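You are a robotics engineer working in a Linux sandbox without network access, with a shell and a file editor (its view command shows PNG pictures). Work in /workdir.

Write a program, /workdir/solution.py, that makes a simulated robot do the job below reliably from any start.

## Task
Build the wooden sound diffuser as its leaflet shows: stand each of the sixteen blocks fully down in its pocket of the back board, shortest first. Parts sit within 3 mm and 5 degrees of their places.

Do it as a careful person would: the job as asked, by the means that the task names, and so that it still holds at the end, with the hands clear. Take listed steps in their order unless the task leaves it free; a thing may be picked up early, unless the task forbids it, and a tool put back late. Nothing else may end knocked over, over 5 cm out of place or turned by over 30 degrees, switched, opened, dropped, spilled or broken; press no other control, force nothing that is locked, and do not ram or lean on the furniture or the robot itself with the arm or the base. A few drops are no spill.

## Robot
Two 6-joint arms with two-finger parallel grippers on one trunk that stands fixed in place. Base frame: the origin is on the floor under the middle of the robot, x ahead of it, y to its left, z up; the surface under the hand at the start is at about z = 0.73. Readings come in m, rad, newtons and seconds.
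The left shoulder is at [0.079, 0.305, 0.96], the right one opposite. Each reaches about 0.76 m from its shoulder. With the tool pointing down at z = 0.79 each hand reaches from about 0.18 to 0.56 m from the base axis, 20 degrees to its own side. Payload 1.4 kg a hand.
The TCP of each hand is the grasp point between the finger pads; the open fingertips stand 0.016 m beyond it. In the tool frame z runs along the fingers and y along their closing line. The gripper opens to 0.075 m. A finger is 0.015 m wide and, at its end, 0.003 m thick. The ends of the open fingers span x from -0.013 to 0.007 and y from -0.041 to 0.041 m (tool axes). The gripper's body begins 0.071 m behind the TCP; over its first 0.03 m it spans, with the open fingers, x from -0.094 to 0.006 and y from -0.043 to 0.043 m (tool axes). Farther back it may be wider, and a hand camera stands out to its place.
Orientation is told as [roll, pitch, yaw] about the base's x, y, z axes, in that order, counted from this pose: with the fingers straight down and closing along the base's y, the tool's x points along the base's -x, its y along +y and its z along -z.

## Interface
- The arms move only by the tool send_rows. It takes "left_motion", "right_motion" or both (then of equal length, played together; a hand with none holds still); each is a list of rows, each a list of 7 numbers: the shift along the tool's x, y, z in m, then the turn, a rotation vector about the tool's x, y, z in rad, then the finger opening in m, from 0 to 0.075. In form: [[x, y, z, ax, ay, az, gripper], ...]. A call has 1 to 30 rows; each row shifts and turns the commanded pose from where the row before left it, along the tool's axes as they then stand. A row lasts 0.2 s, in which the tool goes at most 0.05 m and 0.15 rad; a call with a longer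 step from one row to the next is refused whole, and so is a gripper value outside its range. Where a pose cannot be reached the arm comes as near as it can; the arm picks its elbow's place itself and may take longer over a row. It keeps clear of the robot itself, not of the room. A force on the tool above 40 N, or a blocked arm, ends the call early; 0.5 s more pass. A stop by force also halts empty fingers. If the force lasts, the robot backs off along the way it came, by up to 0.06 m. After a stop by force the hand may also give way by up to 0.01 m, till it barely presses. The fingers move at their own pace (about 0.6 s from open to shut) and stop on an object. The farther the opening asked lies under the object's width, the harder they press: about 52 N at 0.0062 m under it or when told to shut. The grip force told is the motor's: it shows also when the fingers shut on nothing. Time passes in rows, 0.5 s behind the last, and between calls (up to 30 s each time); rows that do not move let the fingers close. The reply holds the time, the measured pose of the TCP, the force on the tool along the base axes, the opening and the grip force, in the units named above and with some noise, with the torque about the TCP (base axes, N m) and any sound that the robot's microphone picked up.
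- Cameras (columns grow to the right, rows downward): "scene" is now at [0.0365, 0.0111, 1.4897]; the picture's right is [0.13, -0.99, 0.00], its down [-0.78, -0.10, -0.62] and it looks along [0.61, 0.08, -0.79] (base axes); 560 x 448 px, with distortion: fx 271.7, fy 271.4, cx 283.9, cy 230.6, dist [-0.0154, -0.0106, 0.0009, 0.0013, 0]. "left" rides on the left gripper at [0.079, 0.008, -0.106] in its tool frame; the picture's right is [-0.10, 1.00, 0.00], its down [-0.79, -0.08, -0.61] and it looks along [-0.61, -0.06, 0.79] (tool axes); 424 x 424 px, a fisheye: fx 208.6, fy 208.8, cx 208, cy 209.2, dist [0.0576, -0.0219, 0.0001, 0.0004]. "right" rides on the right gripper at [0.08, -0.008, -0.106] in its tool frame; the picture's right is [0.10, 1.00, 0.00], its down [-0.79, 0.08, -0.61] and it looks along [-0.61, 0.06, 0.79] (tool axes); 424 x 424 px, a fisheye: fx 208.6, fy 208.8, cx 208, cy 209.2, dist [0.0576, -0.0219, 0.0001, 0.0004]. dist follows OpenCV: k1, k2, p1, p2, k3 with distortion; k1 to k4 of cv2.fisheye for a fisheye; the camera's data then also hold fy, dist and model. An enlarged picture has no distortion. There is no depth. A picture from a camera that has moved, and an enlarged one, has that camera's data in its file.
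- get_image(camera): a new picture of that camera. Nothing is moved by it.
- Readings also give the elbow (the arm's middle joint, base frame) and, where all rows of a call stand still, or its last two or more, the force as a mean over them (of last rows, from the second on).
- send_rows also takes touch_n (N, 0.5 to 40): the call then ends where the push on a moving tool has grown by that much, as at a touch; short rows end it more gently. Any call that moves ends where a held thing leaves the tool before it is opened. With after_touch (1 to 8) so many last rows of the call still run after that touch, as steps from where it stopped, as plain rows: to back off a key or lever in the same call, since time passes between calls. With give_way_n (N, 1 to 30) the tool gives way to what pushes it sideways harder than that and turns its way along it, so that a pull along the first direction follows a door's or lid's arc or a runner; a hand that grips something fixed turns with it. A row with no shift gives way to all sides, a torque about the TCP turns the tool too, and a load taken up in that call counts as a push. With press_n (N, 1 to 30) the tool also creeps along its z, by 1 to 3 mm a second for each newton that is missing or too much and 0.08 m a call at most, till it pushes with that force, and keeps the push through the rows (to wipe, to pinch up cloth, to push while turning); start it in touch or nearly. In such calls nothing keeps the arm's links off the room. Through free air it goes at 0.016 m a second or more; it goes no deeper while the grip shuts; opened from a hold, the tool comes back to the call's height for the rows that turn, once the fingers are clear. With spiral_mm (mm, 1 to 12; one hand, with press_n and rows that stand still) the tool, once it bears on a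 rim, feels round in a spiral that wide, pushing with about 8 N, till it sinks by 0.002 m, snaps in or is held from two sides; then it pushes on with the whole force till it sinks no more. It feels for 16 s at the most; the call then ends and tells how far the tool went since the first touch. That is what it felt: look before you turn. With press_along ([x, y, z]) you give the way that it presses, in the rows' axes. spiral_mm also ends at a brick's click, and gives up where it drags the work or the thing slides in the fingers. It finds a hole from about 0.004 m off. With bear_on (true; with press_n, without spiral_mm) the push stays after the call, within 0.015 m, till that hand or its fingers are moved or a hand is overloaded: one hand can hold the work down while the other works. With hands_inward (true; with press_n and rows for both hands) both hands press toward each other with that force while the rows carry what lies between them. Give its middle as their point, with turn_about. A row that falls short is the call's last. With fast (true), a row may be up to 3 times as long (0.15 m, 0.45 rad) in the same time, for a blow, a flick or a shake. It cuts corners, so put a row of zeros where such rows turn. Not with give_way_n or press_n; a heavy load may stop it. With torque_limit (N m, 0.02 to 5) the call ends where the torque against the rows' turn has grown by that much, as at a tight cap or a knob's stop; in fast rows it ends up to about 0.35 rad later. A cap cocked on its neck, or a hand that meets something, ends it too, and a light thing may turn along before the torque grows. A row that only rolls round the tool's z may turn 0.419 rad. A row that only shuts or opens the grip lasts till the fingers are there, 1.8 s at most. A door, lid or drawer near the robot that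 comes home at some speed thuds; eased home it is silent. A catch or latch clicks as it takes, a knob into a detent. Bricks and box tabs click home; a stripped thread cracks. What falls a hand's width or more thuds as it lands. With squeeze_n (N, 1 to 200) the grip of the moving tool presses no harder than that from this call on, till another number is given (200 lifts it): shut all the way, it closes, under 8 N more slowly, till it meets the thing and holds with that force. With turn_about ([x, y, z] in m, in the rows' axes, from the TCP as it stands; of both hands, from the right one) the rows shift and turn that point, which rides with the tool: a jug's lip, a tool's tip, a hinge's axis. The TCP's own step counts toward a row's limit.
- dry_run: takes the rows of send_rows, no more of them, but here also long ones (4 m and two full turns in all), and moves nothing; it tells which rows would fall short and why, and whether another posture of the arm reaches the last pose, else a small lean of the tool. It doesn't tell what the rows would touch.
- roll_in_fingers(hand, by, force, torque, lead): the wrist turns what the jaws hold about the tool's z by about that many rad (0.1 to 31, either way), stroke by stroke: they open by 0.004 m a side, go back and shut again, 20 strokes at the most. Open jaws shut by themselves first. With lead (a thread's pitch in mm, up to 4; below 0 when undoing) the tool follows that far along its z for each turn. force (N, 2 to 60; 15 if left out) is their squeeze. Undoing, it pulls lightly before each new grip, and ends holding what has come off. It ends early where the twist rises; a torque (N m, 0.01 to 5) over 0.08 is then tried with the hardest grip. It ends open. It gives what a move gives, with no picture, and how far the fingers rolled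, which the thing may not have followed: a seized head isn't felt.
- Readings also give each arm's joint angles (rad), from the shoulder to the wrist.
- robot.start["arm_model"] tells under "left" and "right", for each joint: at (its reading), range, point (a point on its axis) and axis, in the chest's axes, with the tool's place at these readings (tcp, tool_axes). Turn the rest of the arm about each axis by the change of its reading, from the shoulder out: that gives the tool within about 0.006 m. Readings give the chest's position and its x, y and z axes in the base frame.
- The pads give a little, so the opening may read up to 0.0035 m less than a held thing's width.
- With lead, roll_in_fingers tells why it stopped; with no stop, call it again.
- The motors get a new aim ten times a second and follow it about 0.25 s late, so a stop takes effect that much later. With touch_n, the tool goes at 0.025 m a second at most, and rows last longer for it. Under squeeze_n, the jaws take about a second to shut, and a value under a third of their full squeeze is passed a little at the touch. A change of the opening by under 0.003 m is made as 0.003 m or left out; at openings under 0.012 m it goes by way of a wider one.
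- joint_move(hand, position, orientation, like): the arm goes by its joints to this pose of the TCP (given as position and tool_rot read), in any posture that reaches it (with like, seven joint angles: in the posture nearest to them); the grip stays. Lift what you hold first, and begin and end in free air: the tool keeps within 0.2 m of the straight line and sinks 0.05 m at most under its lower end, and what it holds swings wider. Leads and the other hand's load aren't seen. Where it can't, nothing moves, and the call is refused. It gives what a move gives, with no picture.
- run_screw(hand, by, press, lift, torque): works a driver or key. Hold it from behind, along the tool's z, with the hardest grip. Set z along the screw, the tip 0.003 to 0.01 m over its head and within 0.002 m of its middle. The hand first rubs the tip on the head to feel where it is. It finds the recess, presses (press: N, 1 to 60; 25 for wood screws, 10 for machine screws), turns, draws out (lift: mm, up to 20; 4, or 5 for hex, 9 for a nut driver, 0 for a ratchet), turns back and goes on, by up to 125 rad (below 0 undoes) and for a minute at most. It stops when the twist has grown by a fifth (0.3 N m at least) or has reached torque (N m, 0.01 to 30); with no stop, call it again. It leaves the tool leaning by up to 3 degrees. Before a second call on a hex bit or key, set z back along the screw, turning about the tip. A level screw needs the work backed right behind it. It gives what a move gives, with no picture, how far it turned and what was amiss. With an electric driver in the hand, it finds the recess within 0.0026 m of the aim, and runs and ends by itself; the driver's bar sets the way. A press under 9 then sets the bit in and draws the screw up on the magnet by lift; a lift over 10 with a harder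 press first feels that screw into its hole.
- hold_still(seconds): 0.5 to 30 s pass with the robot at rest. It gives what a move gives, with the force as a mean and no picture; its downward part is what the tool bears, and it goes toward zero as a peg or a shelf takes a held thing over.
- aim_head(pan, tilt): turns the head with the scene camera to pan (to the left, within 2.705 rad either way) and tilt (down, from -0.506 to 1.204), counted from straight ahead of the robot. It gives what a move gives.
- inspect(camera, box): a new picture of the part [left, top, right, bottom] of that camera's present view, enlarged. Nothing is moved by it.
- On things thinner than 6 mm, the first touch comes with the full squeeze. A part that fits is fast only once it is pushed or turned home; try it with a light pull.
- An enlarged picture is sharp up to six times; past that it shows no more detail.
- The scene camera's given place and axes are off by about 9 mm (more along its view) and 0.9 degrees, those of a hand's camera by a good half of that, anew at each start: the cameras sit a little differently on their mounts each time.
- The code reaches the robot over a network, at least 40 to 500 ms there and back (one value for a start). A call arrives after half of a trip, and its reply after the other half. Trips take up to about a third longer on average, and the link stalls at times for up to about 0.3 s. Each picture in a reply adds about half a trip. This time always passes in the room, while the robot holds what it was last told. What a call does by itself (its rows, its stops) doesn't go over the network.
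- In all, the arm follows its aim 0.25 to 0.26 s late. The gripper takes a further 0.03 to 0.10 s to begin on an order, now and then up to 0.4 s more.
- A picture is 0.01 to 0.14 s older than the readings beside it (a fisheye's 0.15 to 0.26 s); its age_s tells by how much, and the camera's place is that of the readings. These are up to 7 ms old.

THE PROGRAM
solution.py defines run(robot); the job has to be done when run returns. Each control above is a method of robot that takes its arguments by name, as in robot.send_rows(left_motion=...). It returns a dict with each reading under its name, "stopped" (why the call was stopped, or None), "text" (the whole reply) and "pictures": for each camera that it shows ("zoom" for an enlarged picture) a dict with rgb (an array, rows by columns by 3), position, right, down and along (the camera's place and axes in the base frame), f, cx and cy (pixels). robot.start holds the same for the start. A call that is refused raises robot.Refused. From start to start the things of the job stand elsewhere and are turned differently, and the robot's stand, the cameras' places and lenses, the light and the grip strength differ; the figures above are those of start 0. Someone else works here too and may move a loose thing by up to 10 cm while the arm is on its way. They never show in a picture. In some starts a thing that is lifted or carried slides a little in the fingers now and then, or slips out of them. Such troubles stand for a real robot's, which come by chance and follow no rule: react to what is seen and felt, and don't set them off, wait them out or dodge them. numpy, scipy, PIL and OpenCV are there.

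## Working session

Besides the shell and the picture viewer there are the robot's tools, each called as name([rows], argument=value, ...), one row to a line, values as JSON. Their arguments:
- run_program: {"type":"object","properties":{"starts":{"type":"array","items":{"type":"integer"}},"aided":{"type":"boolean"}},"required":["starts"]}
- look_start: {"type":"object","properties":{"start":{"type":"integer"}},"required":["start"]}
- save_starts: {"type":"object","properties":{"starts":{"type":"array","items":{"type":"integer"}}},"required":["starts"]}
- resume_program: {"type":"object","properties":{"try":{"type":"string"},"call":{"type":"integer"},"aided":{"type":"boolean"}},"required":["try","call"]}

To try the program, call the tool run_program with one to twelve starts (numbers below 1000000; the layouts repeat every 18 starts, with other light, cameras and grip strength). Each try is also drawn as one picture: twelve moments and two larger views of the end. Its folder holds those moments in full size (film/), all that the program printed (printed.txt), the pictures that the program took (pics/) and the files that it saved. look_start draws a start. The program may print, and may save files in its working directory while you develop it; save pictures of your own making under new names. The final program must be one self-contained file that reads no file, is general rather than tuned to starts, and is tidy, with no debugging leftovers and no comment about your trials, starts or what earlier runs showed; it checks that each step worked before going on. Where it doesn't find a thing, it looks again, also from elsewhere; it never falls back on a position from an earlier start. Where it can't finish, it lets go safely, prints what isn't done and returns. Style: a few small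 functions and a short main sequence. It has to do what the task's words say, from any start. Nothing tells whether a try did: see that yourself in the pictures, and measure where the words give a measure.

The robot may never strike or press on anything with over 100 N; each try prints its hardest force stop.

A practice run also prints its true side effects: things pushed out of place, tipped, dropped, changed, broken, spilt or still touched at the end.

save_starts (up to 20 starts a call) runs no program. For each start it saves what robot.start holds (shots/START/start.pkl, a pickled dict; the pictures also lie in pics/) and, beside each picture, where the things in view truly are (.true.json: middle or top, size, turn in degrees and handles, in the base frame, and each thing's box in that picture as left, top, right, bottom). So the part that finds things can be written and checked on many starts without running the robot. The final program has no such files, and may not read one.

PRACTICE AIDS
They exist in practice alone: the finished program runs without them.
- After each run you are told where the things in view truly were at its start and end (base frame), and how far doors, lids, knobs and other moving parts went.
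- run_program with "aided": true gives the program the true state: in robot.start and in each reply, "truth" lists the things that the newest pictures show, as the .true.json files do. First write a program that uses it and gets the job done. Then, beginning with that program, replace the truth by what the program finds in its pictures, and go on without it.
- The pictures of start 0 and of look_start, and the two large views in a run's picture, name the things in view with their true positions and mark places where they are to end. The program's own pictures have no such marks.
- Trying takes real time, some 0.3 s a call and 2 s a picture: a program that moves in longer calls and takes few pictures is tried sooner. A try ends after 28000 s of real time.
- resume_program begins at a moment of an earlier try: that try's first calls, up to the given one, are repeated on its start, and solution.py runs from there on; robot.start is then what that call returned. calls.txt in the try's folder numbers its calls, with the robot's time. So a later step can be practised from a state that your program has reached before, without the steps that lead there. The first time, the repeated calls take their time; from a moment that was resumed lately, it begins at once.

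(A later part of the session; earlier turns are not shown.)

```bash
cd /workdir; cat src/g_look.py src/h_act.py src/z_main.py
```

```text
# ---------------------------------------------------------------- getting about

CLEARANCE, CRUISE = 0.015, 0.85


def travel(arm, world, goal):
    """Crosses to a pose or above it. A held block stays low, so that it can't fall far, and climbs where it must."""
    if arm.adrift:
        arm.reset()
    heights, points = world.terrain()[-1], hand_points(max(arm.gap, arm.opening))
    if arm.held:
        points = np.r_[points, apply(arm.held.pose, BLOCK_SHELL * arm.held.half)]

    def lack(angles, heights):
        return np.maximum(shortfall(apply(arm.pose_at(angles), points), heights), body_shortfall(arm, angles) - 0.008)

    line = np.linspace(arm.angles, arm.reach(goal), 41)
    poses, floor = arm.pose_at(line), heights if arm.held else np.maximum(heights, CRUISE - CLEARANCE)
    way = np.r_[0, np.cumsum(norm(np.diff(apply(poses, points), axis=0), axis=2).max(1))]
    lifts, path = np.zeros(len(line)), line
    for _ in range(8):
        needed = lack(path, floor) + CLEARANCE
        if needed.max() < 0.002:
            break
        lifts = (lifts + np.maximum(needed, 0) - abs(way - way[:, None])).max(1)
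        path = arm.reach(raised(poses, lifts))
    if lack(path, heights).max() > -CLEARANCE / 2:
        raise Mishap("there is no free way for the hand")
    dbg("travel", arm.name, "lifts", lifts[::10] * 1e3, "tries", _, "lack %.1f" % (1e3 * lack(path, heights).max()))  #DBG
    if lifts[0] > 0.002:
        arm.slide(arm.pose_at(path[0]), 0.06, 0)
    arm.follow(path[1:], 0.1 if arm.held else 0.2)


def park(arms, world):
    for arm in arms:
        if norm((arm.pose - arm.home)[:3, 3]) > 0.08:
            travel(arm, world, arm.home)


# ---------------------------------------------------------------- looking

WIDE_LOOK, BOARD_LOOK = ((0.03, -0.04, 0.02), 150), ((0, 0, 0.03), 55)
CLOSE_LOOKS = (((0.03, 0.12, 0.015), 105), ((0.03, -0.17, 0.015), 105))
SWEEPS = (((0.3, 0.16, 0.94), -70, 0), ((0.26, 0.3, 0.94), -30, 0), ((0.45, 0.14, 0.94), -20, 15),
          ((0.45, 0.3, 0.94), 0, 15), ((0.36, 0.32, 0.96), 50, 5))


def look(arm, world, target, size, spread=0.015, needed=True):
    """A picture from the hand, set right by what is known to be in it. The arm learns from it where it is."""
    view = arm.picture(target, size)
    before, view.score = arm.pose, 0  #DBG
    known = view.register(*world.landmarks(view, arm.boxes()), target, spread)
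    dbg("look", arm.name, "score %.2f" % view.score, "fix", deg(twist(inv(before) @ view.pose @ inv(arm.mount))).round(1))  #DBG
    show(view, world, arm)  #DBG
    if known:
        arm.learn(view.pose @ inv(arm.mount))
    elif needed:
        raise Mishap("the hand's camera does not show what was expected")
    return view


def locate_board(head):
    """Finds the board, whose front edge faces the robot, and sets the head's pose and colours right by it."""
    head.gains = 1
    board = find_board(head.picture((0.43, -0.03, RIM), 130), (0.42, -0.02), 0.2, np.radians(np.arange(-44, 45, 4)))
    if board is not None:
        view = head.picture(board[:3, 3], 55)
        board = find_board(view, board[:2, 3], 0.01, [twist(board)[5]])
    if board is None:
        raise Mishap("the board is not to be seen")
    head.gains, eye = balance(view, board), head.eye[:3, 3]
    level = frame(eye + (board[:3, 3] - eye) * (RIM - eye[2]) / (board[2, 3] - eye[2])) @ yawed(twist(board)[5])
    dbg("board", deg(twist(board)), deg(twist(level)), head.gains)  #DBG
    head.eye = level @ inv(board) @ head.eye
    return level


def discover(head):
    """Finds the board, the leaflet and its pattern, the blocks and what else stands near."""
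    board = locate_board(head)
    view = head.picture(board[:3, 3] + (0.3, 0, 0.1), 90)
    leaflet = find_leaflet(view, board)
    if leaflet is None:
        raise Mishap("the leaflet is not to be seen")
    world = World(board, leaflet)
    for offset, size in (*CLOSE_LOOKS, WIDE_LOOK):
        wide = head.picture(world.point(offset), size)
        for kind, count in world.lacking().items():
            world.loose += [fit.block for fit in search_flat(wide, kind, UPRIGHT, world.area, world.boxes())[:count]]
    world.pattern = read_map(view, leaflet, world.blocks())
    world.ground = np.maximum(world.ground, clutter_heights(wide, world))
    spots = np.array([board[:2, 3]] + [block.pose[:2, 3] for block in world.loose])
    world.field, world.area = hull(spots), np.c_[spots.min(0) - 0.12, spots.max(0) + 0.12]
    dbg("discovered", len(world.loose), world.pattern)  #DBG
    show(wide, world)  #DBG
    return world


def calibrate(arm, world):
    """Finds from a look at the board where the fingers are in the hand's camera and where the hand truly is."""
    for yaw, lean, rise in ((40, 15, 0.17), (25, 20, 0.19), (55, 10, 0.18)):
        travel(arm, world, pointing(world.point((0.02, 0, rise)), -yaw * arm.side, lean))
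        view = arm.picture(apply(arm.pose, np.array((0, 0, 0.06))), 125)
        lines, shifts = pieces(FINGER_LINES + (0, arm.gap / 2, 0), 4), np.arange(-0.02, 0.021, 0.002)
        fingers, score = view.locate(np.r_[lines, lines * (1, -1, 1)], arm.pose @ frame(grid(shifts, shifts, shifts)),
                                     np.repeat((0.006, 0.001), 3), 0.003)
        board = find_board(view, world.board[:2, 3], 0.06, np.linspace(-0.1, 0.1, 5) + twist(world.board)[5])
        dbg("calibrate", arm.name, score, deg(twist(inv(arm.pose) @ fingers)), board is not None and deg(twist(inv(world.board) @ board)))  #DBG
        if score > 0.7 and board is not None:
            arm.mount, arm.gains = inv(fingers) @ view.pose, arm.gains * balance(view, board)
            arm.learn(world.board @ inv(board) @ fingers)
            look(arm, world, world.point(0), 125)
            if not world.pattern:
                view = look(arm, world, world.point((0.2, -0.1, 0.02)), 120, needed=False)
                world.pattern = read_map(view, world.leaflet, world.blocks() + arm.boxes())
            return park([arm], world)
    raise Mishap(f"the {arm.name} hand's camera does not find the board")


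def look_down(arms, world, spot, yaw=-20):
    """Brings the nearer hand above a spot. Gives that arm and its picture."""
    arm = arms[int(spot[1] < world.board[1, 3])]
    park([other for other in arms if other is not arm], world)
    lean = np.interp(spot[0], (0.45, 0.62), (10, 45))
    aim = pointing((max(spot[0], 0.25) + 0.045, spot[1], RIM), yaw * arm.side, lean)
    travel(arm, world, aim @ frame((0, 0, -0.14)))
    return arm, look(arm, world, spot, 110, needed=False)


def vantages(head, arms, world, kind):
    """Ever more pictures in which a missing block might show, each with its camera and the area to be searched."""
    yield head, world.wide, world.area
    for spot in world.suspects(world.wide, kind, world.area, []):
        yield *look_down(arms, world, spot), spot[:2, None] + (-0.04, 0.04)
    for ((x, y, z), yaw, lean), arm in itertools.product(SWEEPS, arms):
        park([other for other in arms if other is not arm], world)
        travel(arm, world, pointing((x, y * arm.side + world.board[1, 3], z), yaw * arm.side, lean))
        yield arm, look(arm, world, apply(arm.pose, np.array((-0.05, 0, 0.17))), 165, needed=False), world.area


def sightings(world, kind, camera, view, area):
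    """What a picture shows of a missing block, flat on the table or in any pose, the best fit first."""
    boxes = world.boxes() + camera.boxes()
    fits = [fit for stances in (UPRIGHT, LYING) for fit in search_flat(view, kind, stances, area, boxes)]
    for spot in world.suspects(view, kind, area, camera.boxes()):
        if not any(world.believes(fit) and fit.score > SURE for fit in fits):
            fits += sorted(search_tumbled(camera.close_up(spot), kind, spot, boxes, world.relief()), key=score_of)[-2:]
    dbg("  fits", camera.name, sorted([(round(float(f.score), 2), bool(world.believes(f))) for f in fits])[-6:])  #DBG
    return sorted(filter(world.believes, fits), key=score_of, reverse=True)


def second_look(arms, world, block):
    """A find as a hand's camera shows it from another side, where a chance likeness falls apart."""
    arm, _ = look_down(arms, world, block.pose[:3, 3], 25)
    return world.refind(arm.close_up(block.pose[:3, 3]), block, arm.boxes())


def seek(head, arms, world, kind):
    """Looks for a missing block from one place after another. Tells if it has found it."""
    for camera, view, area in vantages(head, arms, world, kind):
        for fit in sightings(world, kind, camera, view, area)[:2]:
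            if camera is not head or fit.score < SURE:
                first = fit  #DBG
                fit = second_look(arms, world, fit.block)
                dbg("SECOND", first.block.pose[:3, 3], first.block.pose[2, :3], "%.2f -> %.2f %.2f" % (first.score, *fit[1:3]), "moved %.0f" % (1e3 * apart(first.block, fit.block)), world.believes(fit))  #DBG
            if world.believes(fit):
                world.admit(fit.block)
                return True
    return False


def review(head, arms, world):
    """Checks the seated blocks. A hand's camera decides on those that are unconfirmed or that the head's doubts."""
    view = head.picture(world.point(BOARD_LOOK[0]), BOARD_LOOK[1])
    for pocket, block in list(world.seated.items()):
        if pocket not in world.trusted or world.verdict(view, pocket, []) < 0 and world.changed(block):
            arm, close = look_down(arms, world, block.pose[:3, 3])
            if world.verdict(close, pocket, arm.boxes()) < 0:
                del world.seated[pocket]
            dbg("DOUBTED", pocket, pocket in world.seated, _LAST["review"][-2:])  #DBG
    world.trusted = set(world.seated)
    park(arms, world)


def survey(head, arms, world):
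    """Brings what is known up to date, and seeks the blocks that are not where they were."""
    world.compare(head.picture(world.point(WIDE_LOOK[0]), WIDE_LOOK[1]))
    for block in world.follow(world.wide, world.loose, [], 0.004):
        if world.changed(block) and world.follow(head.close_up(block.pose[:3, 3]), [block], []):
            world.lose(block)
    review(head, arms, world)
    dbg("review", [item for item in _LAST.pop("review", []) if int(item.split(":")[0]) in world.seated])  #DBG
    if world.lacking() != world.sought:
        for kind in world.lacking():
            while kind in world.lacking() and seek(head, arms, world, kind):
                park(arms, world)
        park(arms, world)
        world.sought = world.lacking()
    if not world.lacking():
        world.before, world.earlier, world.counted = world.wide, world.blocks(), True
    dbg("survey", len(world.seated), len(world.loose), world.lacking(), audit(world))  #DBG
    n = _N[0]; _N[0] = world.wide.n; show(world.wide, world); _N[0] = n  #DBG


# ---------------------------------------------------------------- taking and placing

SLIPS = grid(np.arange(-12, 13), [0], np.arange(-9, 22), [0], np.arange(-240, 241, 30), [0]) / 1000
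CAUGHT = 0.0065  # a foot that has sunk so far is past the chamfers
NUDGES = 0.0018 * np.array([(0, 0, 0), (0, 0, 0), (0, 0, 0), (1, 0, 0), (-1, 0, 0), (0, 1, 0), (0, -1, 0)])


def offset(pose, goal):
    """How far a pose is from a goal in x, y and yaw, and the point at which that holds."""
    return np.r_[(goal - pose)[:2, 3], twist(goal @ inv(pose))[5]], pose[:3, 3]


def follow_block(arm, world, block, size):
    """Looks at a loose block from above and gives it as it stands now."""
    view = look(arm, world, block.pose[:3, 3], size, needed=False)
    if any(other is block for other in world.follow(view, world.loose, arm.boxes())):
        world.lose(block)
    for other in world.loose:
        if other.kind == block.kind and norm((other.pose - block.pose)[:3, 3]) < 0.02:
            return other
    raise Mishap("the block is no longer where it was")


def approach(arm, world, move):
    """Brings the hand above the block. Gives the move again, changed if the closer look calls for it."""
    for _ in range(3):
        travel(arm, world, backed(move.block.pose @ move.grasp, 0.05))
        block = follow_block(arm, world, move.block, 120)
        if effort(arm, (block.pose @ move.grasp)[None], world.terrain(block), move.width)[0] < move.cost + 3:
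            return move._replace(block=block)
        move = moves([arm], world, block, [move.goal], move.width)[0]._replace(pocket=move.pocket)
        dbg("REPLANNED", move.cost)  #DBG
        if move.arm is None:
            break
    raise Mishap("there is no room for the hand")


def measure_held(arm, world, doubt, lead=0.25):
    """Finds in the hand's picture how the block sits between the fingers. It has slid if that fits better by a lead."""
    if not arm.holds():
        raise Mishap("the block is not between the fingers")
    view = arm.picture(apply(arm.pose, np.array((0, 0, 0.02))), 78)
    block = arm.held._replace(pose=arm.pose @ arm.held.pose)
    edges = apply(arm.held.pose, outline(view, block, world.boxes() + arm.boxes(False)))
    if len(edges) < 8:
        return
    slack = np.array((doubt, 0.0001, doubt, 0.001, 3 * doubt, 0.002))
    kept = view.locate(edges, arm.pose[None], slack, 4 * doubt)
    slips = arm.pose @ frame(SLIPS[:, :3], SLIPS[:, 3:])
    slid = view.locate(edges, slips, slack + (0.001, 0, 0.001, 0, 0.01, 0), 0.001)
    pose = slid[0] if slid[1] > kept[1] + lead else kept[0]
    dbg("held kept %.2f" % kept[1], deg(twist(inv(arm.pose) @ kept[0]))[::2].round(1), "slid %.2f" % slid[1], deg(twist(inv(arm.pose) @ slid[0]))[::2].round(1), "SLID" * int(pose is slid[0]))  #DBG
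    show(view, world, arm, [apply(pose, edges)])  #DBG
    arm.held = arm.held._replace(pose=inv(arm.pose) @ pose @ arm.held.pose)


def pick(arm, world, move):
    """Takes a block by its top and lifts it a little."""
    goal = move.block.pose @ move.grasp
    margin = max(room(goal[None], world.terrain(move.block), move.width, FINGERS)[0], MARGINS[0])
    arm.opening = min(move.width + 2 * margin + 0.002, 0.075)
    arm.slide(backed(goal, 0.035), 0.05)
    block = follow_block(arm, world, move.block, 100)
    goal = block.pose @ move.grasp
    arm.trim(lambda: offset(arm.pose, backed(goal, (arm.pose - goal)[2, 3])), 0.0004 + margin / 8)
    arm.slide(goal, 0.03)
    dbg("margin", margin, "at grasp", deg(twist(inv(goal) @ arm.pose)).round(1))  #DBG
    if norm((arm.pose - goal)[:3, 3]) > 0.009:
        raise Mishap("the fingers do not get down beside the block")
    arm.grip(0.0)
    world.forget(block)
    miss = twist(inv(arm.pose) @ goal) * (1, 0, 1, 0, 1, 0)
    arm.held = block._replace(pose=frame(miss[:3], miss[3:]) @ inv(move.grasp))
    dbg("gap %.1f" % (1e3 * arm.gap))  #DBG
    if not arm.holds():
        world.lose(block)
        raise Mishap("the fingers do not hold the block")
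    arm.slide(backed(arm.pose, 0.03), 0.04)
    measure_held(arm, world, 0.0007 if is_flat(block) and move.width == WIDTH else 0.002)


def let_go(arm, world):
    """Opens the fingers as far as there is room and draws them off upward."""
    width = max(round(arm.gap, 3), WIDTH)
    margin = np.clip(room(arm.pose[None], world.terrain(), width, FINGERS)[0], 0.003, 0.008)
    arm.held = None
    arm.grip(min(width + 2 * margin, 0.075))
    arm.slide(backed(arm.pose, 0.04), 0.03)


def land(arm, world, foot, mouth):
    """Lines the block's foot up with a pocket's mouth and lowers it by the shoulder alone. Tells if it is on it."""
    def swing(rise):
        point = (arm.pose @ foot)[:3, 3]
        return SHOULDER * (rise + mouth[2, 3] - point[2]) / arm.rates(point)[2, 1]

    height = (arm.pose @ foot - mouth)[2, 3]
    if height > 0.035:
        arm.slide(raised(mouth @ inv(foot), height - 0.008), 0.02)
    arm.slide(arm.pose_at(arm.angles_for(mouth @ inv(foot)) + swing(0.006) - swing(0)), 0.03)
    if (arm.pose @ foot - mouth)[2, 3] > 0.015:
        dbg("HIGH", deg(twist(inv(mouth) @ arm.pose @ foot)))  #DBG
        return False
    look(arm, world, mouth[:3, 3], 100, 0.006, needed=False)
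    arm.trim(lambda: offset(arm.pose_at(arm.angles + swing(-0.0007)) @ foot, mouth), 0.0004)
    hover = deg(twist(inv(mouth) @ arm.pose @ foot))  #DBG
    zs = []  #DBG
    for _ in range(3):
        if (arm.pose @ foot - mouth)[2, 3] > -0.001:
            arm.send([arm.aims + share * swing(-0.005) for share in (0.3, 0.5, 0.7, 0.9, 1, 1)])
            zs.append(round(1e3 * float((arm.pose @ foot - mouth)[2, 3]), 1))  #DBG
    dbg("hover", hover.round(1), "landed", deg(twist(inv(mouth) @ arm.pose @ foot))[:3].round(1), zs)  #DBG
    return norm((arm.pose @ foot - mouth)[:2, 3]) < 0.0025 and (arm.pose @ foot - mouth)[2, 3] < 0.006


def push(arm, foot, mouth):
    """Presses the block down, and again as long as that takes it deeper. Gives how far its foot is in."""
    sunk = 0.002
    for _ in range(3):
        with contextlib.suppress(Mishap):
            arm.drive(arm.reach(raised(arm.pose, np.linspace(-0.002, -0.018, 6))), 2)
        dbg("force", arm.reply[arm.name + "_force"], "j2 %.2f" % arm.angles[2])  #DBG
        before, sunk = sunk, (mouth - arm.pose @ foot)[2, 3]
        dbg("PUSHED" if sunk > CAUGHT else "RIM", deg(twist(inv(mouth) @ arm.pose @ foot)).round(1))  #DBG
        if norm((mouth - arm.pose @ foot)[:2, 3]) > 0.008:
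            raise Mishap("the block turns between the fingers")
        if sunk > POCKET_DEPTH - 0.001 or sunk < before + 0.003:
            break
    return sunk


def insert(arm, world, goal):
    """Brings the held block down into its pocket. Where it meets the rim, that tells its true depth in the hand."""
    to_foot = inv(goal) @ frame(goal[:3, 3] - (0, 0, HEIGHTS[arm.held.kind] / 2))
    mouth, on_rim = raised(goal @ to_foot, POCKET_DEPTH), None

    def depth(tool):
        return (mouth - tool @ arm.held.pose @ to_foot)[2, 3]

    travel(arm, world, raised(goal @ inv(arm.held.pose), POCKET_DEPTH + 0.022))
    for nudge in NUDGES:
        look(arm, world, mouth[:3, 3], 110)
        if on_rim is None:
            measure_held(arm, world, 0.0004)
        else:
            measure_held(arm, world, 0.0007, 0.07)
            ray = (arm.held.pose @ to_foot - arm.mount)[:3, 3]
            shift = 0.6 * np.clip(0.0015 - depth(on_rim), -0.003, 0.003) * ray / norm(ray)
            dbg("contact depth %.1f" % (1e3 * depth(on_rim)))  #DBG
            arm.held = arm.held._replace(pose=frame(shift) @ arm.held.pose)
        if land(arm, world, arm.held.pose @ to_foot, mouth @ frame(nudge)):
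            if push(arm, arm.held.pose @ to_foot, mouth) > CAUGHT:
                measure_held(arm, world, 0.0007, 0.35)
                dbg("in", deg(twist(inv(mouth) @ arm.pose @ arm.held.pose @ to_foot)).round(1))  #DBG
                if depth(arm.pose) > CAUGHT - 0.001:
                    return
            on_rim = arm.pose
        arm.slide(raised(arm.pose, max(depth(arm.pose) + 0.022, 0.01)), 0.03)
    raise Mishap("the block does not go into its pocket")


def confirm(arm, world, pocket):
    """Looks at a block that was just let go. Unless it is seen to be down, the next review looks at it again."""
    seat = world.seated[pocket] = world.seat(pocket)
    verdict = world.verdict(look(arm, world, seat.pose[:3, 3], 110, 0.006, needed=False), pocket, arm.boxes())
    dbg("confirm", verdict, _LAST.pop("review"))  #DBG
    if verdict > 0:
        world.trusted.add(pocket)


def set_down(arm, world, goal):
    """Stands or lays the held block on the table."""
    travel(arm, world, raised(goal @ inv(arm.held.pose), 0.02))
    look(arm, world, goal[:3, 3], 130, needed=False)
    measure_held(arm, world, 0.0004)
    for rise, speed in ((0.012, 0.04), (-0.011, 0.02)):
        arm.slide(raised(goal @ inv(arm.held.pose), rise), speed)
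    block = arm.held._replace(pose=arm.pose @ arm.held.pose)
    dbg("set down", deg(twist(inv(goal) @ block.pose)).round(1))  #DBG
    if abs((block.pose - goal)[2, 3]) > 0.007:
        rule_out(world.field, goal, 0.03)
        arm.slide(raised(arm.pose, 0.03), 0.04)
        raise Mishap("the block does not come to rest on the table")
    let_go(arm, world)
    world.loose.append(on_table(block))


def carry_out(world, move):
    """Takes a block and puts it into its pocket or onto the table. A grip that went wrong is avoided afterward."""
    arm = move.arm
    dbg("MOVE", NAMES[move.block.kind], arm.name, move.pocket, "%.1f" % move.cost, move.block.pose[:3, 3], "lean %.0f" % np.degrees(np.arcsin(-(move.goal @ move.grasp)[2, 0])), "DIAG" * (move.width > WIDTH), move.goal[:2, 3])  #DBG
    try:
        move = approach(arm, world, move)
        pick(arm, world, move)
        arm.drop = _RNG.random() < SPILL  #DBG
        if move.pocket is None:
            return set_down(arm, world, move.goal)
        insert(arm, world, move.goal)
    except Mishap:
        arm.failures.append((move.goal if arm.holds() else move.block.pose) @ move.grasp)
        raise
    let_go(arm, world)
    confirm(arm, world, move.pocket)


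def clear(arms, world):
    """Sets down what a hand still holds, opens the fingers and takes both hands out of the way."""
    for arm in arms:
        if arm.holds():
            move = nearest_rest(arm, world)
            try:
                set_down(arm, world, move.goal)
            except Mishap:
                arm.failures.append(move.goal @ move.grasp)
                raise
        elif arm.held or arm.opening < WIDTH:
            let_go(arm, world)
    park(arms, world)


# ---------------------------------------------------------------- the job

def prepare(head, arms):
    """Takes stock of the table and calibrates the hands. Where that fails, it looks again from another angle."""
    for arm in arms:
        arm.follow(arm.reach(arm.home)[None], 0.15)
    for pan, tilt in ((0, 1.0), (-0.15, 0.85), (0.15, 1.15)):
        world = None
        try:
            head.aim(pan, tilt)
            world = discover(head)
            for arm in arms:
                calibrate(arm, world)
            if world.pattern:
                return world
            print("The leaflet can't be read.")
        except Mishap as mishap:
            print(f"Looking again: {mishap}.")
            if world:
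                park(arms, world)


def build(robot, head, arms, world):
    """Moves one block after another, with a new look at the table before each."""
    asides = idle = 0
    for rounds_left in range(70, 0, -1):
        try:
            clear(arms, world)
            survey(head, arms, world)
            if len(world.seated) == 16 or idle > 2 or rounds_left < 4:
                return
            move = next_move(arms, world, asides < 5)
            idle = 0 if move else idle + 1
            if move:
                asides = asides + 1 if move.pocket is None else 0
                carry_out(world, move)
            else:
                world.mistrust()
        except (Mishap, robot.Refused) as mishap:
            print(f"Trying anew: {mishap}.")
            dbg("MISHAP", mishap)  #DBG
            state("m%d" % _N[0], world, arms)  #DBG


def run(robot):
    head, arms = Head(robot), [Arm(robot, name) for name in ("left", "right")]
    world = prepare(head, arms)
    if not world:
        return print("Not done: the kit was not made out, so no block was moved.")
    build(robot, head, arms, world)
    empty = [f"{NAMES[kind]} {len(world.vacant(kind))}" for kind in range(4) if world.vacant(kind)]
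    print("Not done: pockets still empty: " + ", ".join(empty) if empty else "All sixteen blocks are in their pockets.")
```

```bash
cd /workdir/dev; cat h.py; echo ------; cat t3.py; echo ------; cat u1.py; echo -----; cat c8.py | head -60; echo -----; cat c1all; cat c7.py; cat lg; cat ev; cat st.py
```

```text
import sys,glob,pickle,time,numpy as np,cv2
np.set_printoptions(precision=3,suppress=True,linewidth=200)
exec(''.join(open(f).read() for f in sorted(glob.glob('/workdir/src/[a-y]_*.py'))))
def load(s): return pickle.load(open(glob.glob(f'/workdir/runs/00[89]_start{s}/log.pkl')[0],'rb'))
def truth(s):
    import json
    T=json.load(open(f'/workdir/shots/{s}/pics/000_scene.true.json'))['things']+[t for l in load(s) for t in (l[3] or [])]
    out={}
    for t in T: out[tuple(t['centre'])]=(NAMES.index(t['name'].split()[0]),frame(t['centre'],(0,0,np.radians(t['yaw']))))
    return list(out.values())
def draw(v,items,sc=2):
    im=np.ascontiguousarray(cv2.resize((255*(v.rgb/255.)**0.7).astype(np.uint8),None,fx=sc,fy=sc,interpolation=cv2.INTER_CUBIC))
    for P,col in items:
        for a,b in (v.pixels(P)+0.5)*sc-0.5: cv2.line(im,tuple(int(x) for x in a*16),tuple(int(x) for x in b*16),col,1,cv2.LINE_AA,4)
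    return im[...,::-1]
def sheet(name,ims,cols):
    ims=list(ims); ims+=[ims[0]*0]*(-len(ims)%cols)
    cv2.imwrite(f'/workdir/dev/{name}.png',np.vstack([np.hstack(ims[i:i+cols]) for i in range(0,len(ims),cols)]))
def deg(t): return np.r_[t[:3]*1e3,np.degrees(t[3:])]
def dbg(*a): pass
_T=[0]; _N=[0]; _LAST={}
def show(*a): pass
class Fake:
    def __init__(s,n): s.start=pickle.load(open(f'/workdir/shots/{n}/start.pkl','rb'))
def true_world(s):
    TC=pickle.load(open('/workdir/dev/truecam.pkl','rb')); g,leaf=pickle.load(open('/workdir/dev/grounds.pkl','rb'))[s]
    B=TC[s][1].copy(); B[2,3]=RIM; W=World(B,Box(*leaf)); W.ground=np.maximum(W.ground,g).astype(np.float32); W.loose=[make_block(k,M) for k,M in truth(s)]; W.pattern=['POTD'.index(c) for c in 'DOTPPTDOTPODODPT']
    W.field=hull([b.pose[:2,3] for b in W.loose])
    return W,[Arm(Fake(s),n) for n in ('left','right')]
def lean_of(P): return np.degrees(np.arcsin(np.clip(-P[2,0],-1,1)))
def pics(run):
    import json
    out=[None]
    for f in sorted(glob.glob(f'/workdir/runs/{run}/pics/*zoom.json'),key=lambda f:int(f.split('/')[-1].split('_')[0])):
        d=json.load(open(f)); d['rgb']=cv2.imread(f[:-4]+'png')[...,::-1]; out.append(d)
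    return out
def mount_of(p,name,s=0):
    A=Arm(Fake(s),name); v=View(p); v.pose=A.mount.copy(); sp=np.arange(-.02,.021,.002); L=pieces(FINGER_LINES+(0,.0375,0),4)
    pose,score=v.locate(np.r_[L,L*(1,-1,1)],frame(grid(sp,sp,sp)),np.repeat((.006,.001),3),.003)
    return inv(pose)@A.mount
QUARTERS=yawed(np.arange(4)*np.pi/2)
------
from h import *
import json
def world_of(run,name):
    s=pickle.load(open(f'../runs/{run}/{name}.pkl','rb'))['world']; W=World(s['board'],Box(*s['leaflet']))
    W.loose=[Block(*b) for b in s['loose']]; W.seated={k:Block(*b) for k,b in s['seated'].items()}
    for k in ('pattern','area','field','ground'): setattr(W,k,s[k])
    return W
def head_views(run,W,ns):
    P=pics(run); v=View(P[2]); b=find_board(View(P[1]),(0.42,-0.02),0.2,np.radians(np.arange(-44,45,4))); b=find_board(v,b[:2,3],0.01,[twist(b)[5]]); g=balance(v,b)
    b=min(b@QUARTERS,key=lambda q:norm(q[:3,:3]-W.board[:3,:3]))
    out=[]
    for n in ns:
        u=View(P[n],g); u.pose=W.board@inv(b)@v.pose; out.append(u)
    return out
if __name__=='__main__':
  ims=[]
  for run,st,b,w,others,true in (('023_start72','st_m47',44,48,(49,50,51),(0.441,-0.066,0.774)),('023_start81','st_m29',26,30,(31,32,33),(0.409,-0.074,0.773)),('023_start76','st_m66',63,67,(68,69,70),(0.319,0.046,0.773)),('023_start78','st_m76',69,77,(78,79,80),(0.432,0.202,.75))):
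    W=world_of(run,st); before,wide,*vs=head_views(run,W,(b,w)+others); ch=wide.change(before)
    def val(block):
        skin=apply(block.pose,BLOCK_SKIN*block.half); sh=wide.shows(skin,W.boxes(block)[1:]); return round(float(wide.sample(ch,wide.pixels(skin[sh])).mean()),2),round(sh.mean(),2)
    print(run,'known',sorted(val(x)[0] for x in W.loose))
    for v in vs[1:]+[wide]:
        for stn in (UPRIGHT,LYING):
            for f in search_flat(v,0,stn,W.area,W.boxes(),4): print('  flat',f.block.pose[:3,3],round(f.score,2),val(f.block))
    for spot in suspects(wide,0,W.area,W.boxes()[1:],W.relief(),before):
        fits=search_tumbled(vs[0] if vs[0].shows(spot) else wide,0,spot,W.boxes(),W.relief()); f=max(fits,key=lambda f:f.score)
        print('  suspect',spot,f.block.pose[:3,3],'%.2f %.2f'%f[1:],val(f.block))
    ims.append(cv2.resize(np.dstack([np.uint8(ch*255)]*3),(700,560)))
  sheet('z',ims,2)
------
from t3 import *
def arms_of(run,name,n):
    S=pickle.load(open(f'../runs/{run}/{name}.pkl','rb')); arms=[Arm(Fake(n),x) for x in ('left','right')]
    for a,d in zip(arms,S['arms']): a.errors,a.mount,a.angles=d['errors'],d['mount'],d['angles']
    return arms
if __name__=='__main__':
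    run='028_start94'; W=world_of(run,'st_m138'); a=arms_of(run,'st_m138',4)[1]; print(W.board[:3,3],np.degrees(a.errors[:6]),a.errors[6:])
    b=min(W.loose,key=lambda b:b.pose[1,3]); print(b.pose[:3,3],np.degrees(twist(b.pose)[5])); W.loose=[x for x in W.loose if x is b or norm(x.pose[:2,3]-b.pose[:2,3])>.1]
    T=W.terrain(b)
    for width in (WIDTH,DIAGONAL):
        H,c=grasps(b,width); P=b.pose@H; ang=a.angles_for(np.array([backed(P,s*.07) for s in (0,.4,1)])); sl=spare(ang).min(0); r=room(P,T,width)
        for i in np.nonzero((sl>.04)&(r>0))[0]:
            o=[]
            for A in (ang[:,i],ang[:,i]+a.errors[:6]):
                x,y,z=np.moveaxis(apply(a.forward(A),hand_points(DIAGONAL)),-1,0)
                o.append('plate %.0f shoulder %.0f'%(1e3*(x[(z<PLATE_TOP)&(z>PLATE_UNDERSIDE)].min()-PLATE_EDGE),1e3*np.hypot(x-a.root[0],y-a.root[1]).min()))
            if float(o[0].split()[1])>-15: print(width,'lean %.0f'%lean_of(P[i]),'yaw %.0f'%np.degrees(np.arctan2(-P[i][0,1],P[i][1,1])),'z %.3f'%P[i][2,3],'slack %.2f'%sl[i],r[i],o,bool(blind(a,P[i:i+1])[0]))
-----
from h import *
class R:
    def __init__(s,run,n): s.p=pics(run); s.i=0; s.start=Fake(n).start
    def aim_head(s,**k): pass
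    def get_image(s,**k): return {'pictures':{'scene':s.p[1]}}
    def inspect(s,**k): s.i+=1; return {'pictures':{'zoom':s.p[s.i]}}
def keep(*a): pass
import h; h.keep=keep
def replay(run,n):
    r=R(run,n); H=Head(r); H.aim(0,1); e=H.eye.copy(); W=discover(H); return r,H,W
if __name__=='__main__':
    r,H,W=replay('020_start25',7); v=View(r.p[5]); v.pose=H.eye
    def ray(u): d=v.pose[:3,:3]@np.r_[(np.array(u)/1.4-v.centre)/v.focal,1]; return d
    e=v.pose[:3,3]
    for base,top in (((572,187),(615,115)),((594,252),(631,200)),((621,316),(651,275)),((641,402),(680,350))):
        d=ray(base); b=e+d*(.752-e[2])/d[2]; d=ray(top); t=e+d*norm((b-e)[:2])/norm(d[:2]); print(b,t,b-W.board[:3,3])
    for u in ((40,590),(700,578)): d=ray(u); print('edge',e+d*(.73-e[2])/d[2]-W.board[:3,3])
    b=[b for b in W.loose if b.pose[0,3]>.64][0]; print(b.pose[:3,3],np.degrees(twist(b.pose)[5]),W.board[:3,3])
    for x in np.arange(.66,.48,-.012): print('%.3f'%x,' '.join('%3d'%((W.ground[cell_of(np.array((x,y)))]-TABLE)*1e3) for y in np.arange(-.35,-.46,-.006)))
    print('     ',' '.join('%3d'%(-y*1e3) for y in np.arange(-.35,-.46,-.006)))
    for l in (35,40,45):
        Q=apply(pointing(b.pose[:3,3]+(0,0,.018),np.degrees(twist(b.pose)[5])%90,l),HANDS[0]); Q=Q[Q[:,1]<b.pose[1,3]-.07]; print(l,Q[Q[:,2]<.86].round(3).tolist()[:12])
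-----
#!/bin/bash
export OMP_NUM_THREADS=1
timeout 560 python ${1:-c1.py} 0 1 2 3 4 5 6 7 8 > o1.txt 2>&1 & timeout 560 python ${1:-c1.py} 9 10 11 12 13 14 15 16 17 > o2.txt 2>&1; wait; cat o1.txt o2.txt
from h import *
# offline: travel feasibility for every planned move and sweep
class Sim(Arm):
    def follow(s,corners,speed,rest=2): s.log.append(np.array(corners)); s.angles=np.array(corners)[-1]
for s in map(int,sys.argv[1:]):
    W,_=true_world(s); arms=[Sim(Fake(s),n) for n in ('left','right')]; out=[]; rel=0
    for a in arms: a.log=[]; a.angles=a.reach(a.home)
    if s==int(sys.argv[1]):
        for ((x,y,z),yaw,lean),a in itertools.product(SWEEPS,arms):
            g=pointing((x,y*a.side+W.board[1,3],z),yaw*a.side,lean); travel(a,W,g); print(a.name,x,y,deg(twist(inv(g)@a.pose)).round(0),round(spare(a.angles),2))
        park(arms,W)
    t0=time.time()
    while W.loose:
        m=next_move(arms,W,rel<4); a=m.arm; a.opening=a.gap=.056
        try:
            travel(a,W,backed(m.block.pose@m.grasp,.05)); z1=a.pose[2,3]; l1=lean_of(a.pose)-lean_of(m.block.pose@m.grasp)
            W.forget(m.block); a.held=m.block._replace(pose=inv(m.grasp)); a.angles=a.reach(backed(m.block.pose@m.grasp,.03)); a.opening=0; a.gap=.039
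            travel(a,W,raised(m.goal@m.grasp,.0345 if m.pocket is not None else .02)); foot=(a.pose_at(a.log[-1])@a.held.pose)[:,2,3]-HEIGHTS[m.block.kind]/2
            e=norm((a.pose@a.held.pose-m.goal)[:2,3])
            out.append('%d%s/%d-%d%s'%(z1*1e3,'(%d)'%l1 if abs(l1)>1 else '',(foot.max()-TABLE)*1e3,(foot[-1]-TABLE)*1e3,'!%.0f'%(e*1e3) if e>.001 else ''))
            a.held=None; a.angles=a.reach(backed(m.goal@m.grasp,.04)); a.opening=a.gap=.056
            if m.pocket is None: rel+=1; W.loose.append(m.block._replace(pose=m.goal))
            else: rel=0; W.seated[m.pocket]=W.seat(m.pocket)
            park(arms,W)
        except Mishap as e: out.append('MISHAP %s'%e); print(a.name,bool(a.held),a.angles,a.pose[:3,3],a.reach(m.block.pose@m.grasp),a.reach(m.goal@m.grasp),m.block.pose[:3,3],m.goal[:3,3]); break
    print(s,' '.join(out),'%.0fs'%(time.time()-t0),flush=True)
#!/bin/bash
# lg RUN [grep -v pattern]
grep -v "${2:-XXXX}" /workdir/runs/$1/dbg.txt | sed 's/  */ /g; s/\[ /[/g; s/ \]/]/g' | cut -c1-230
#!/bin/bash
# ev RUNPREFIX : events worth a look
for d in /workdir/runs/$1*; do echo "== $(basename $d) rim $(grep -c RIM $d/dbg.txt) slid $(grep -c SLID $d/dbg.txt) relays $(grep -c 'MOVE.*None' $d/dbg.txt) high $(grep -c HIGH $d/dbg.txt) doubt $(grep -c doubt $d/dbg.txt)"; /workdir/dev/lg $(basename $d) | grep -E "MISHAP|LOST|DOUBT|SHORT|FOUND|RESET|confirm [0-]|DIAG${2:+|$2}" | cut -c1-120 | head -${3:-14}; done
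import glob,re,sys,numpy as np
np.set_printoptions(precision=1,suppress=True,linewidth=200)
nums=lambda s:[float(x) for x in re.findall(r'-?\d+\.?\d*(?:e-?\d+)?',s)]
A=[]
for f in sorted(sum([glob.glob(f'/workdir/runs/{p}*/dbg.txt') for p in sys.argv[1:]],[])):
    att=0
    for l in open(f):
        w=l.split(None,2)[2]
        if w.startswith('MOVE'): att=0; kind=w.split()[1][0]; lean=nums(w[w.index('lean'):])[0]
        elif w.startswith('held'): h=nums(w); sl='SLID' in w
        elif w.startswith('hover'): v=nums(w); A.append(dict(f=f.split('/')[-2],t=l.split()[0],att=att,kind=kind,lean=lean,h=h,sl=sl,hov=v[:3],land=v[6:9],p=[])); att+=1
        elif w.startswith(('RIM','PUSHED')): A[-1]['p'].append(nums(w)[:3])
        elif w.startswith('in ['): A[-1]['in']=nums(w)
ok=lambda a:bool(a['p']) and a['p'][-1][2]<-6.5
if __name__=='__main__':
  for k in range(7):
    B=[a for a in A if a['att']==k]; print('att',k,len(B),'ok',sum(map(ok,B)),'noland',sum(not a['p'] for a in B))
  print('sunk hist',np.histogram([-a['p'][-1][2] for a in A if a['p']],np.arange(-1,18))[0])
  F=[a for a in A if a['att']==0 and a['p']]
  for lo,hi in ((-1,.01),(.01,.08),(.08,.15),(.15,.22),(.22,.301),(.301,1)):
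    B=[a for a in F if lo<=a['h'][4]-a['h'][0]<hi]; print('diff',lo,len(B),'fail',sum(not ok(a) for a in B))
  for k in 'potd':
    B=[a for a in F if a['kind']==k]; G=[a for a in B if ok(a) and not a['sl']]; z=np.array([a['p'][-1][2]+12.5 for a in G]); s=np.array([a['h'][6]-a['h'][2] for a in G]); m=abs(s)<5
    print(k,len(B),'fail',sum(not ok(a) for a in B),'seat z %.2f+-%.2f'%(z.mean(),z.std()),'slid dz %.2f+-%.2f corr %.2f'%(s[m].mean(),s[m].std(),np.corrcoef(z[m],s[m])[0,1]),'land',np.mean([a['land'] for a in G],0),np.std([a['land'] for a in G],0))
  for a in F:
    if not ok(a): print(a['f'][-2:],a['t'],a['kind'],int(a['lean']),'k%.2f s%.2f'%(a['h'][0],a['h'][4]),a['h'][5:8],'SL'*a['sl'],'land',a['land'],'push',a['p'][-1])
```

```bash
cd /workdir; ls runs | tr '\n' ' ' | cut -c1-3000; cat dev/mm.py; cat dev/pm.py; cat dev/ed.py; cat dev/build.py
```

```text
002_start0 003_start0 004_start0 005_start0 006_start0 007_start16 007_start3 007_start4 007_start9 008_start0 008_start1 008_start2 008_start3 008_start4 008_start5 008_start6 008_start7 008_start8 009_start10 009_start11 009_start12 009_start13 009_start14 009_start15 009_start16 009_start17 009_start9 010_start0 011_start0 012_start0 013_start0 014_start0 015_start0 016_start0 016_start2 017_start1 017_start10 017_start12 017_start5 017_start6 017_start8 018_start12 018_start6 018_start8 019_start4 020_start22 020_start25 020_start27 020_start33 021_start40 021_start43 021_start45 021_start49 022_start54 022_start55 022_start56 022_start57 022_start59 022_start60 022_start62 022_start64 022_start65 022_start68 022_start70 022_start71 023_start72 023_start76 023_start78 023_start81 023_start84 023_start87 024_start102 024_start105 024_start107 024_start90 024_start92 024_start94 024_start96 024_start99 025_start102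 025_start105 025_start107 025_start90 025_start92 025_start94 025_start96 025_start99 027_start107 027_start76 027_start78 027_start81 027_start84 027_start87 028_start105 028_start107 028_start109 028_start90 028_start92 028_start94 028_start96 028_start99 029_start90 029_start92 029_start94 030_start94 
import sys,cv2,numpy as np
cols,size=int(sys.argv[1]),int(sys.argv[2]); ims=[]
for a in sys.argv[3:]:
    run,n=a.split(':'); im=cv2.imread(f'/workdir/runs/{run}/v{int(n):03d}.jpg')
    if im is None: print('none',a); continue
    f=size/max(im.shape[:2]); im=cv2.resize(im,None,fx=f,fy=f,interpolation=cv2.INTER_AREA); o=np.zeros((size,size,3),np.uint8); o[:im.shape[0],:im.shape[1]]=im[:size,:size]
    cv2.putText(o,a[9:],(5,16),0,.55,(0,255,255),1); ims.append(o)
ims+=[ims[0]*0]*(-len(ims)%cols)
cv2.imwrite('/workdir/dev/z.png',np.vstack([np.hstack(ims[i:i+cols]) for i in range(0,len(ims),cols)]))
import sys,cv2,glob,numpy as np
cols,size=int(sys.argv[1]),int(sys.argv[2]); ims=[]
for a in sys.argv[3:]:
    run,n=a.split(':'); fs=sorted(glob.glob(f'/workdir/runs/{run}/pics/*zoom.png'),key=lambda f:int(f.split('/')[-1].split('_')[0])); im=cv2.imread(fs[int(n)-1]); im=(255*(im/255.)**.7).astype(np.uint8)
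    f=size/max(im.shape[:2]); im=cv2.resize(im,None,fx=f,fy=f,interpolation=cv2.INTER_AREA); o=np.zeros((size,size,3),np.uint8); o[:im.shape[0],:im.shape[1]]=im[:size,:size]
    cv2.putText(o,a[9:],(5,16),0,.55,(0,255,255),1); ims.append(o)
ims+=[ims[0]*0]*(-len(ims)%cols)
cv2.imwrite('/workdir/dev/z.png',np.vstack([np.hstack(ims[i:i+cols]) for i in range(0,len(ims),cols)]))
def sub(path, *pairs):
    path='/workdir/src/'+path if '/' not in path else path
    s=open(path).read()
    for a,b in pairs:
        if isinstance(a,tuple):
            i=s.index(a[0]); j=s.index(a[1],i+1) if a[1] else len(s); s=s[:i]+b+s[j:]
        else:
            assert s.count(a)==1,(path,a,s.count(a)); s=s.replace(a,b)
    open(path,'w').write(s)
import sys,glob
final='final' in sys.argv
extra=[a for a in sys.argv[1:] if a.endswith('.py')]
files=sorted(glob.glob('/workdir/src/[a-y]_*.py'))+(extra or sorted(glob.glob('/workdir/src/z_*.py')))
text=''.join(open(f).read() for f in files)
if final: text=''.join(l for l in text.splitlines(True) if not l.rstrip().endswith('#DBG'))
else: text=text.replace('NAMES = (',open('/workdir/dev/dbg.py').read()+'\nNAMES = (',1)
if not final: text+='''

_run = run


def run(robot):
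    import traceback
    try:
        _run(robot)
    except Exception as e:
        dbg("CRASH", traceback.format_exc()); print("CRASH", repr(e)[:150])
'''
compile(text,'solution.py','exec'); open('/workdir/solution.py','w').write(text); print(len(text.splitlines()),'lines')
```

```bash
cd /workdir/dev; python pm.py 3 520 028_start105:1 028_start94:1 028_start109:1 028_start105:6 028_start94:6 028_start109:6
```

```text
(no output)
```

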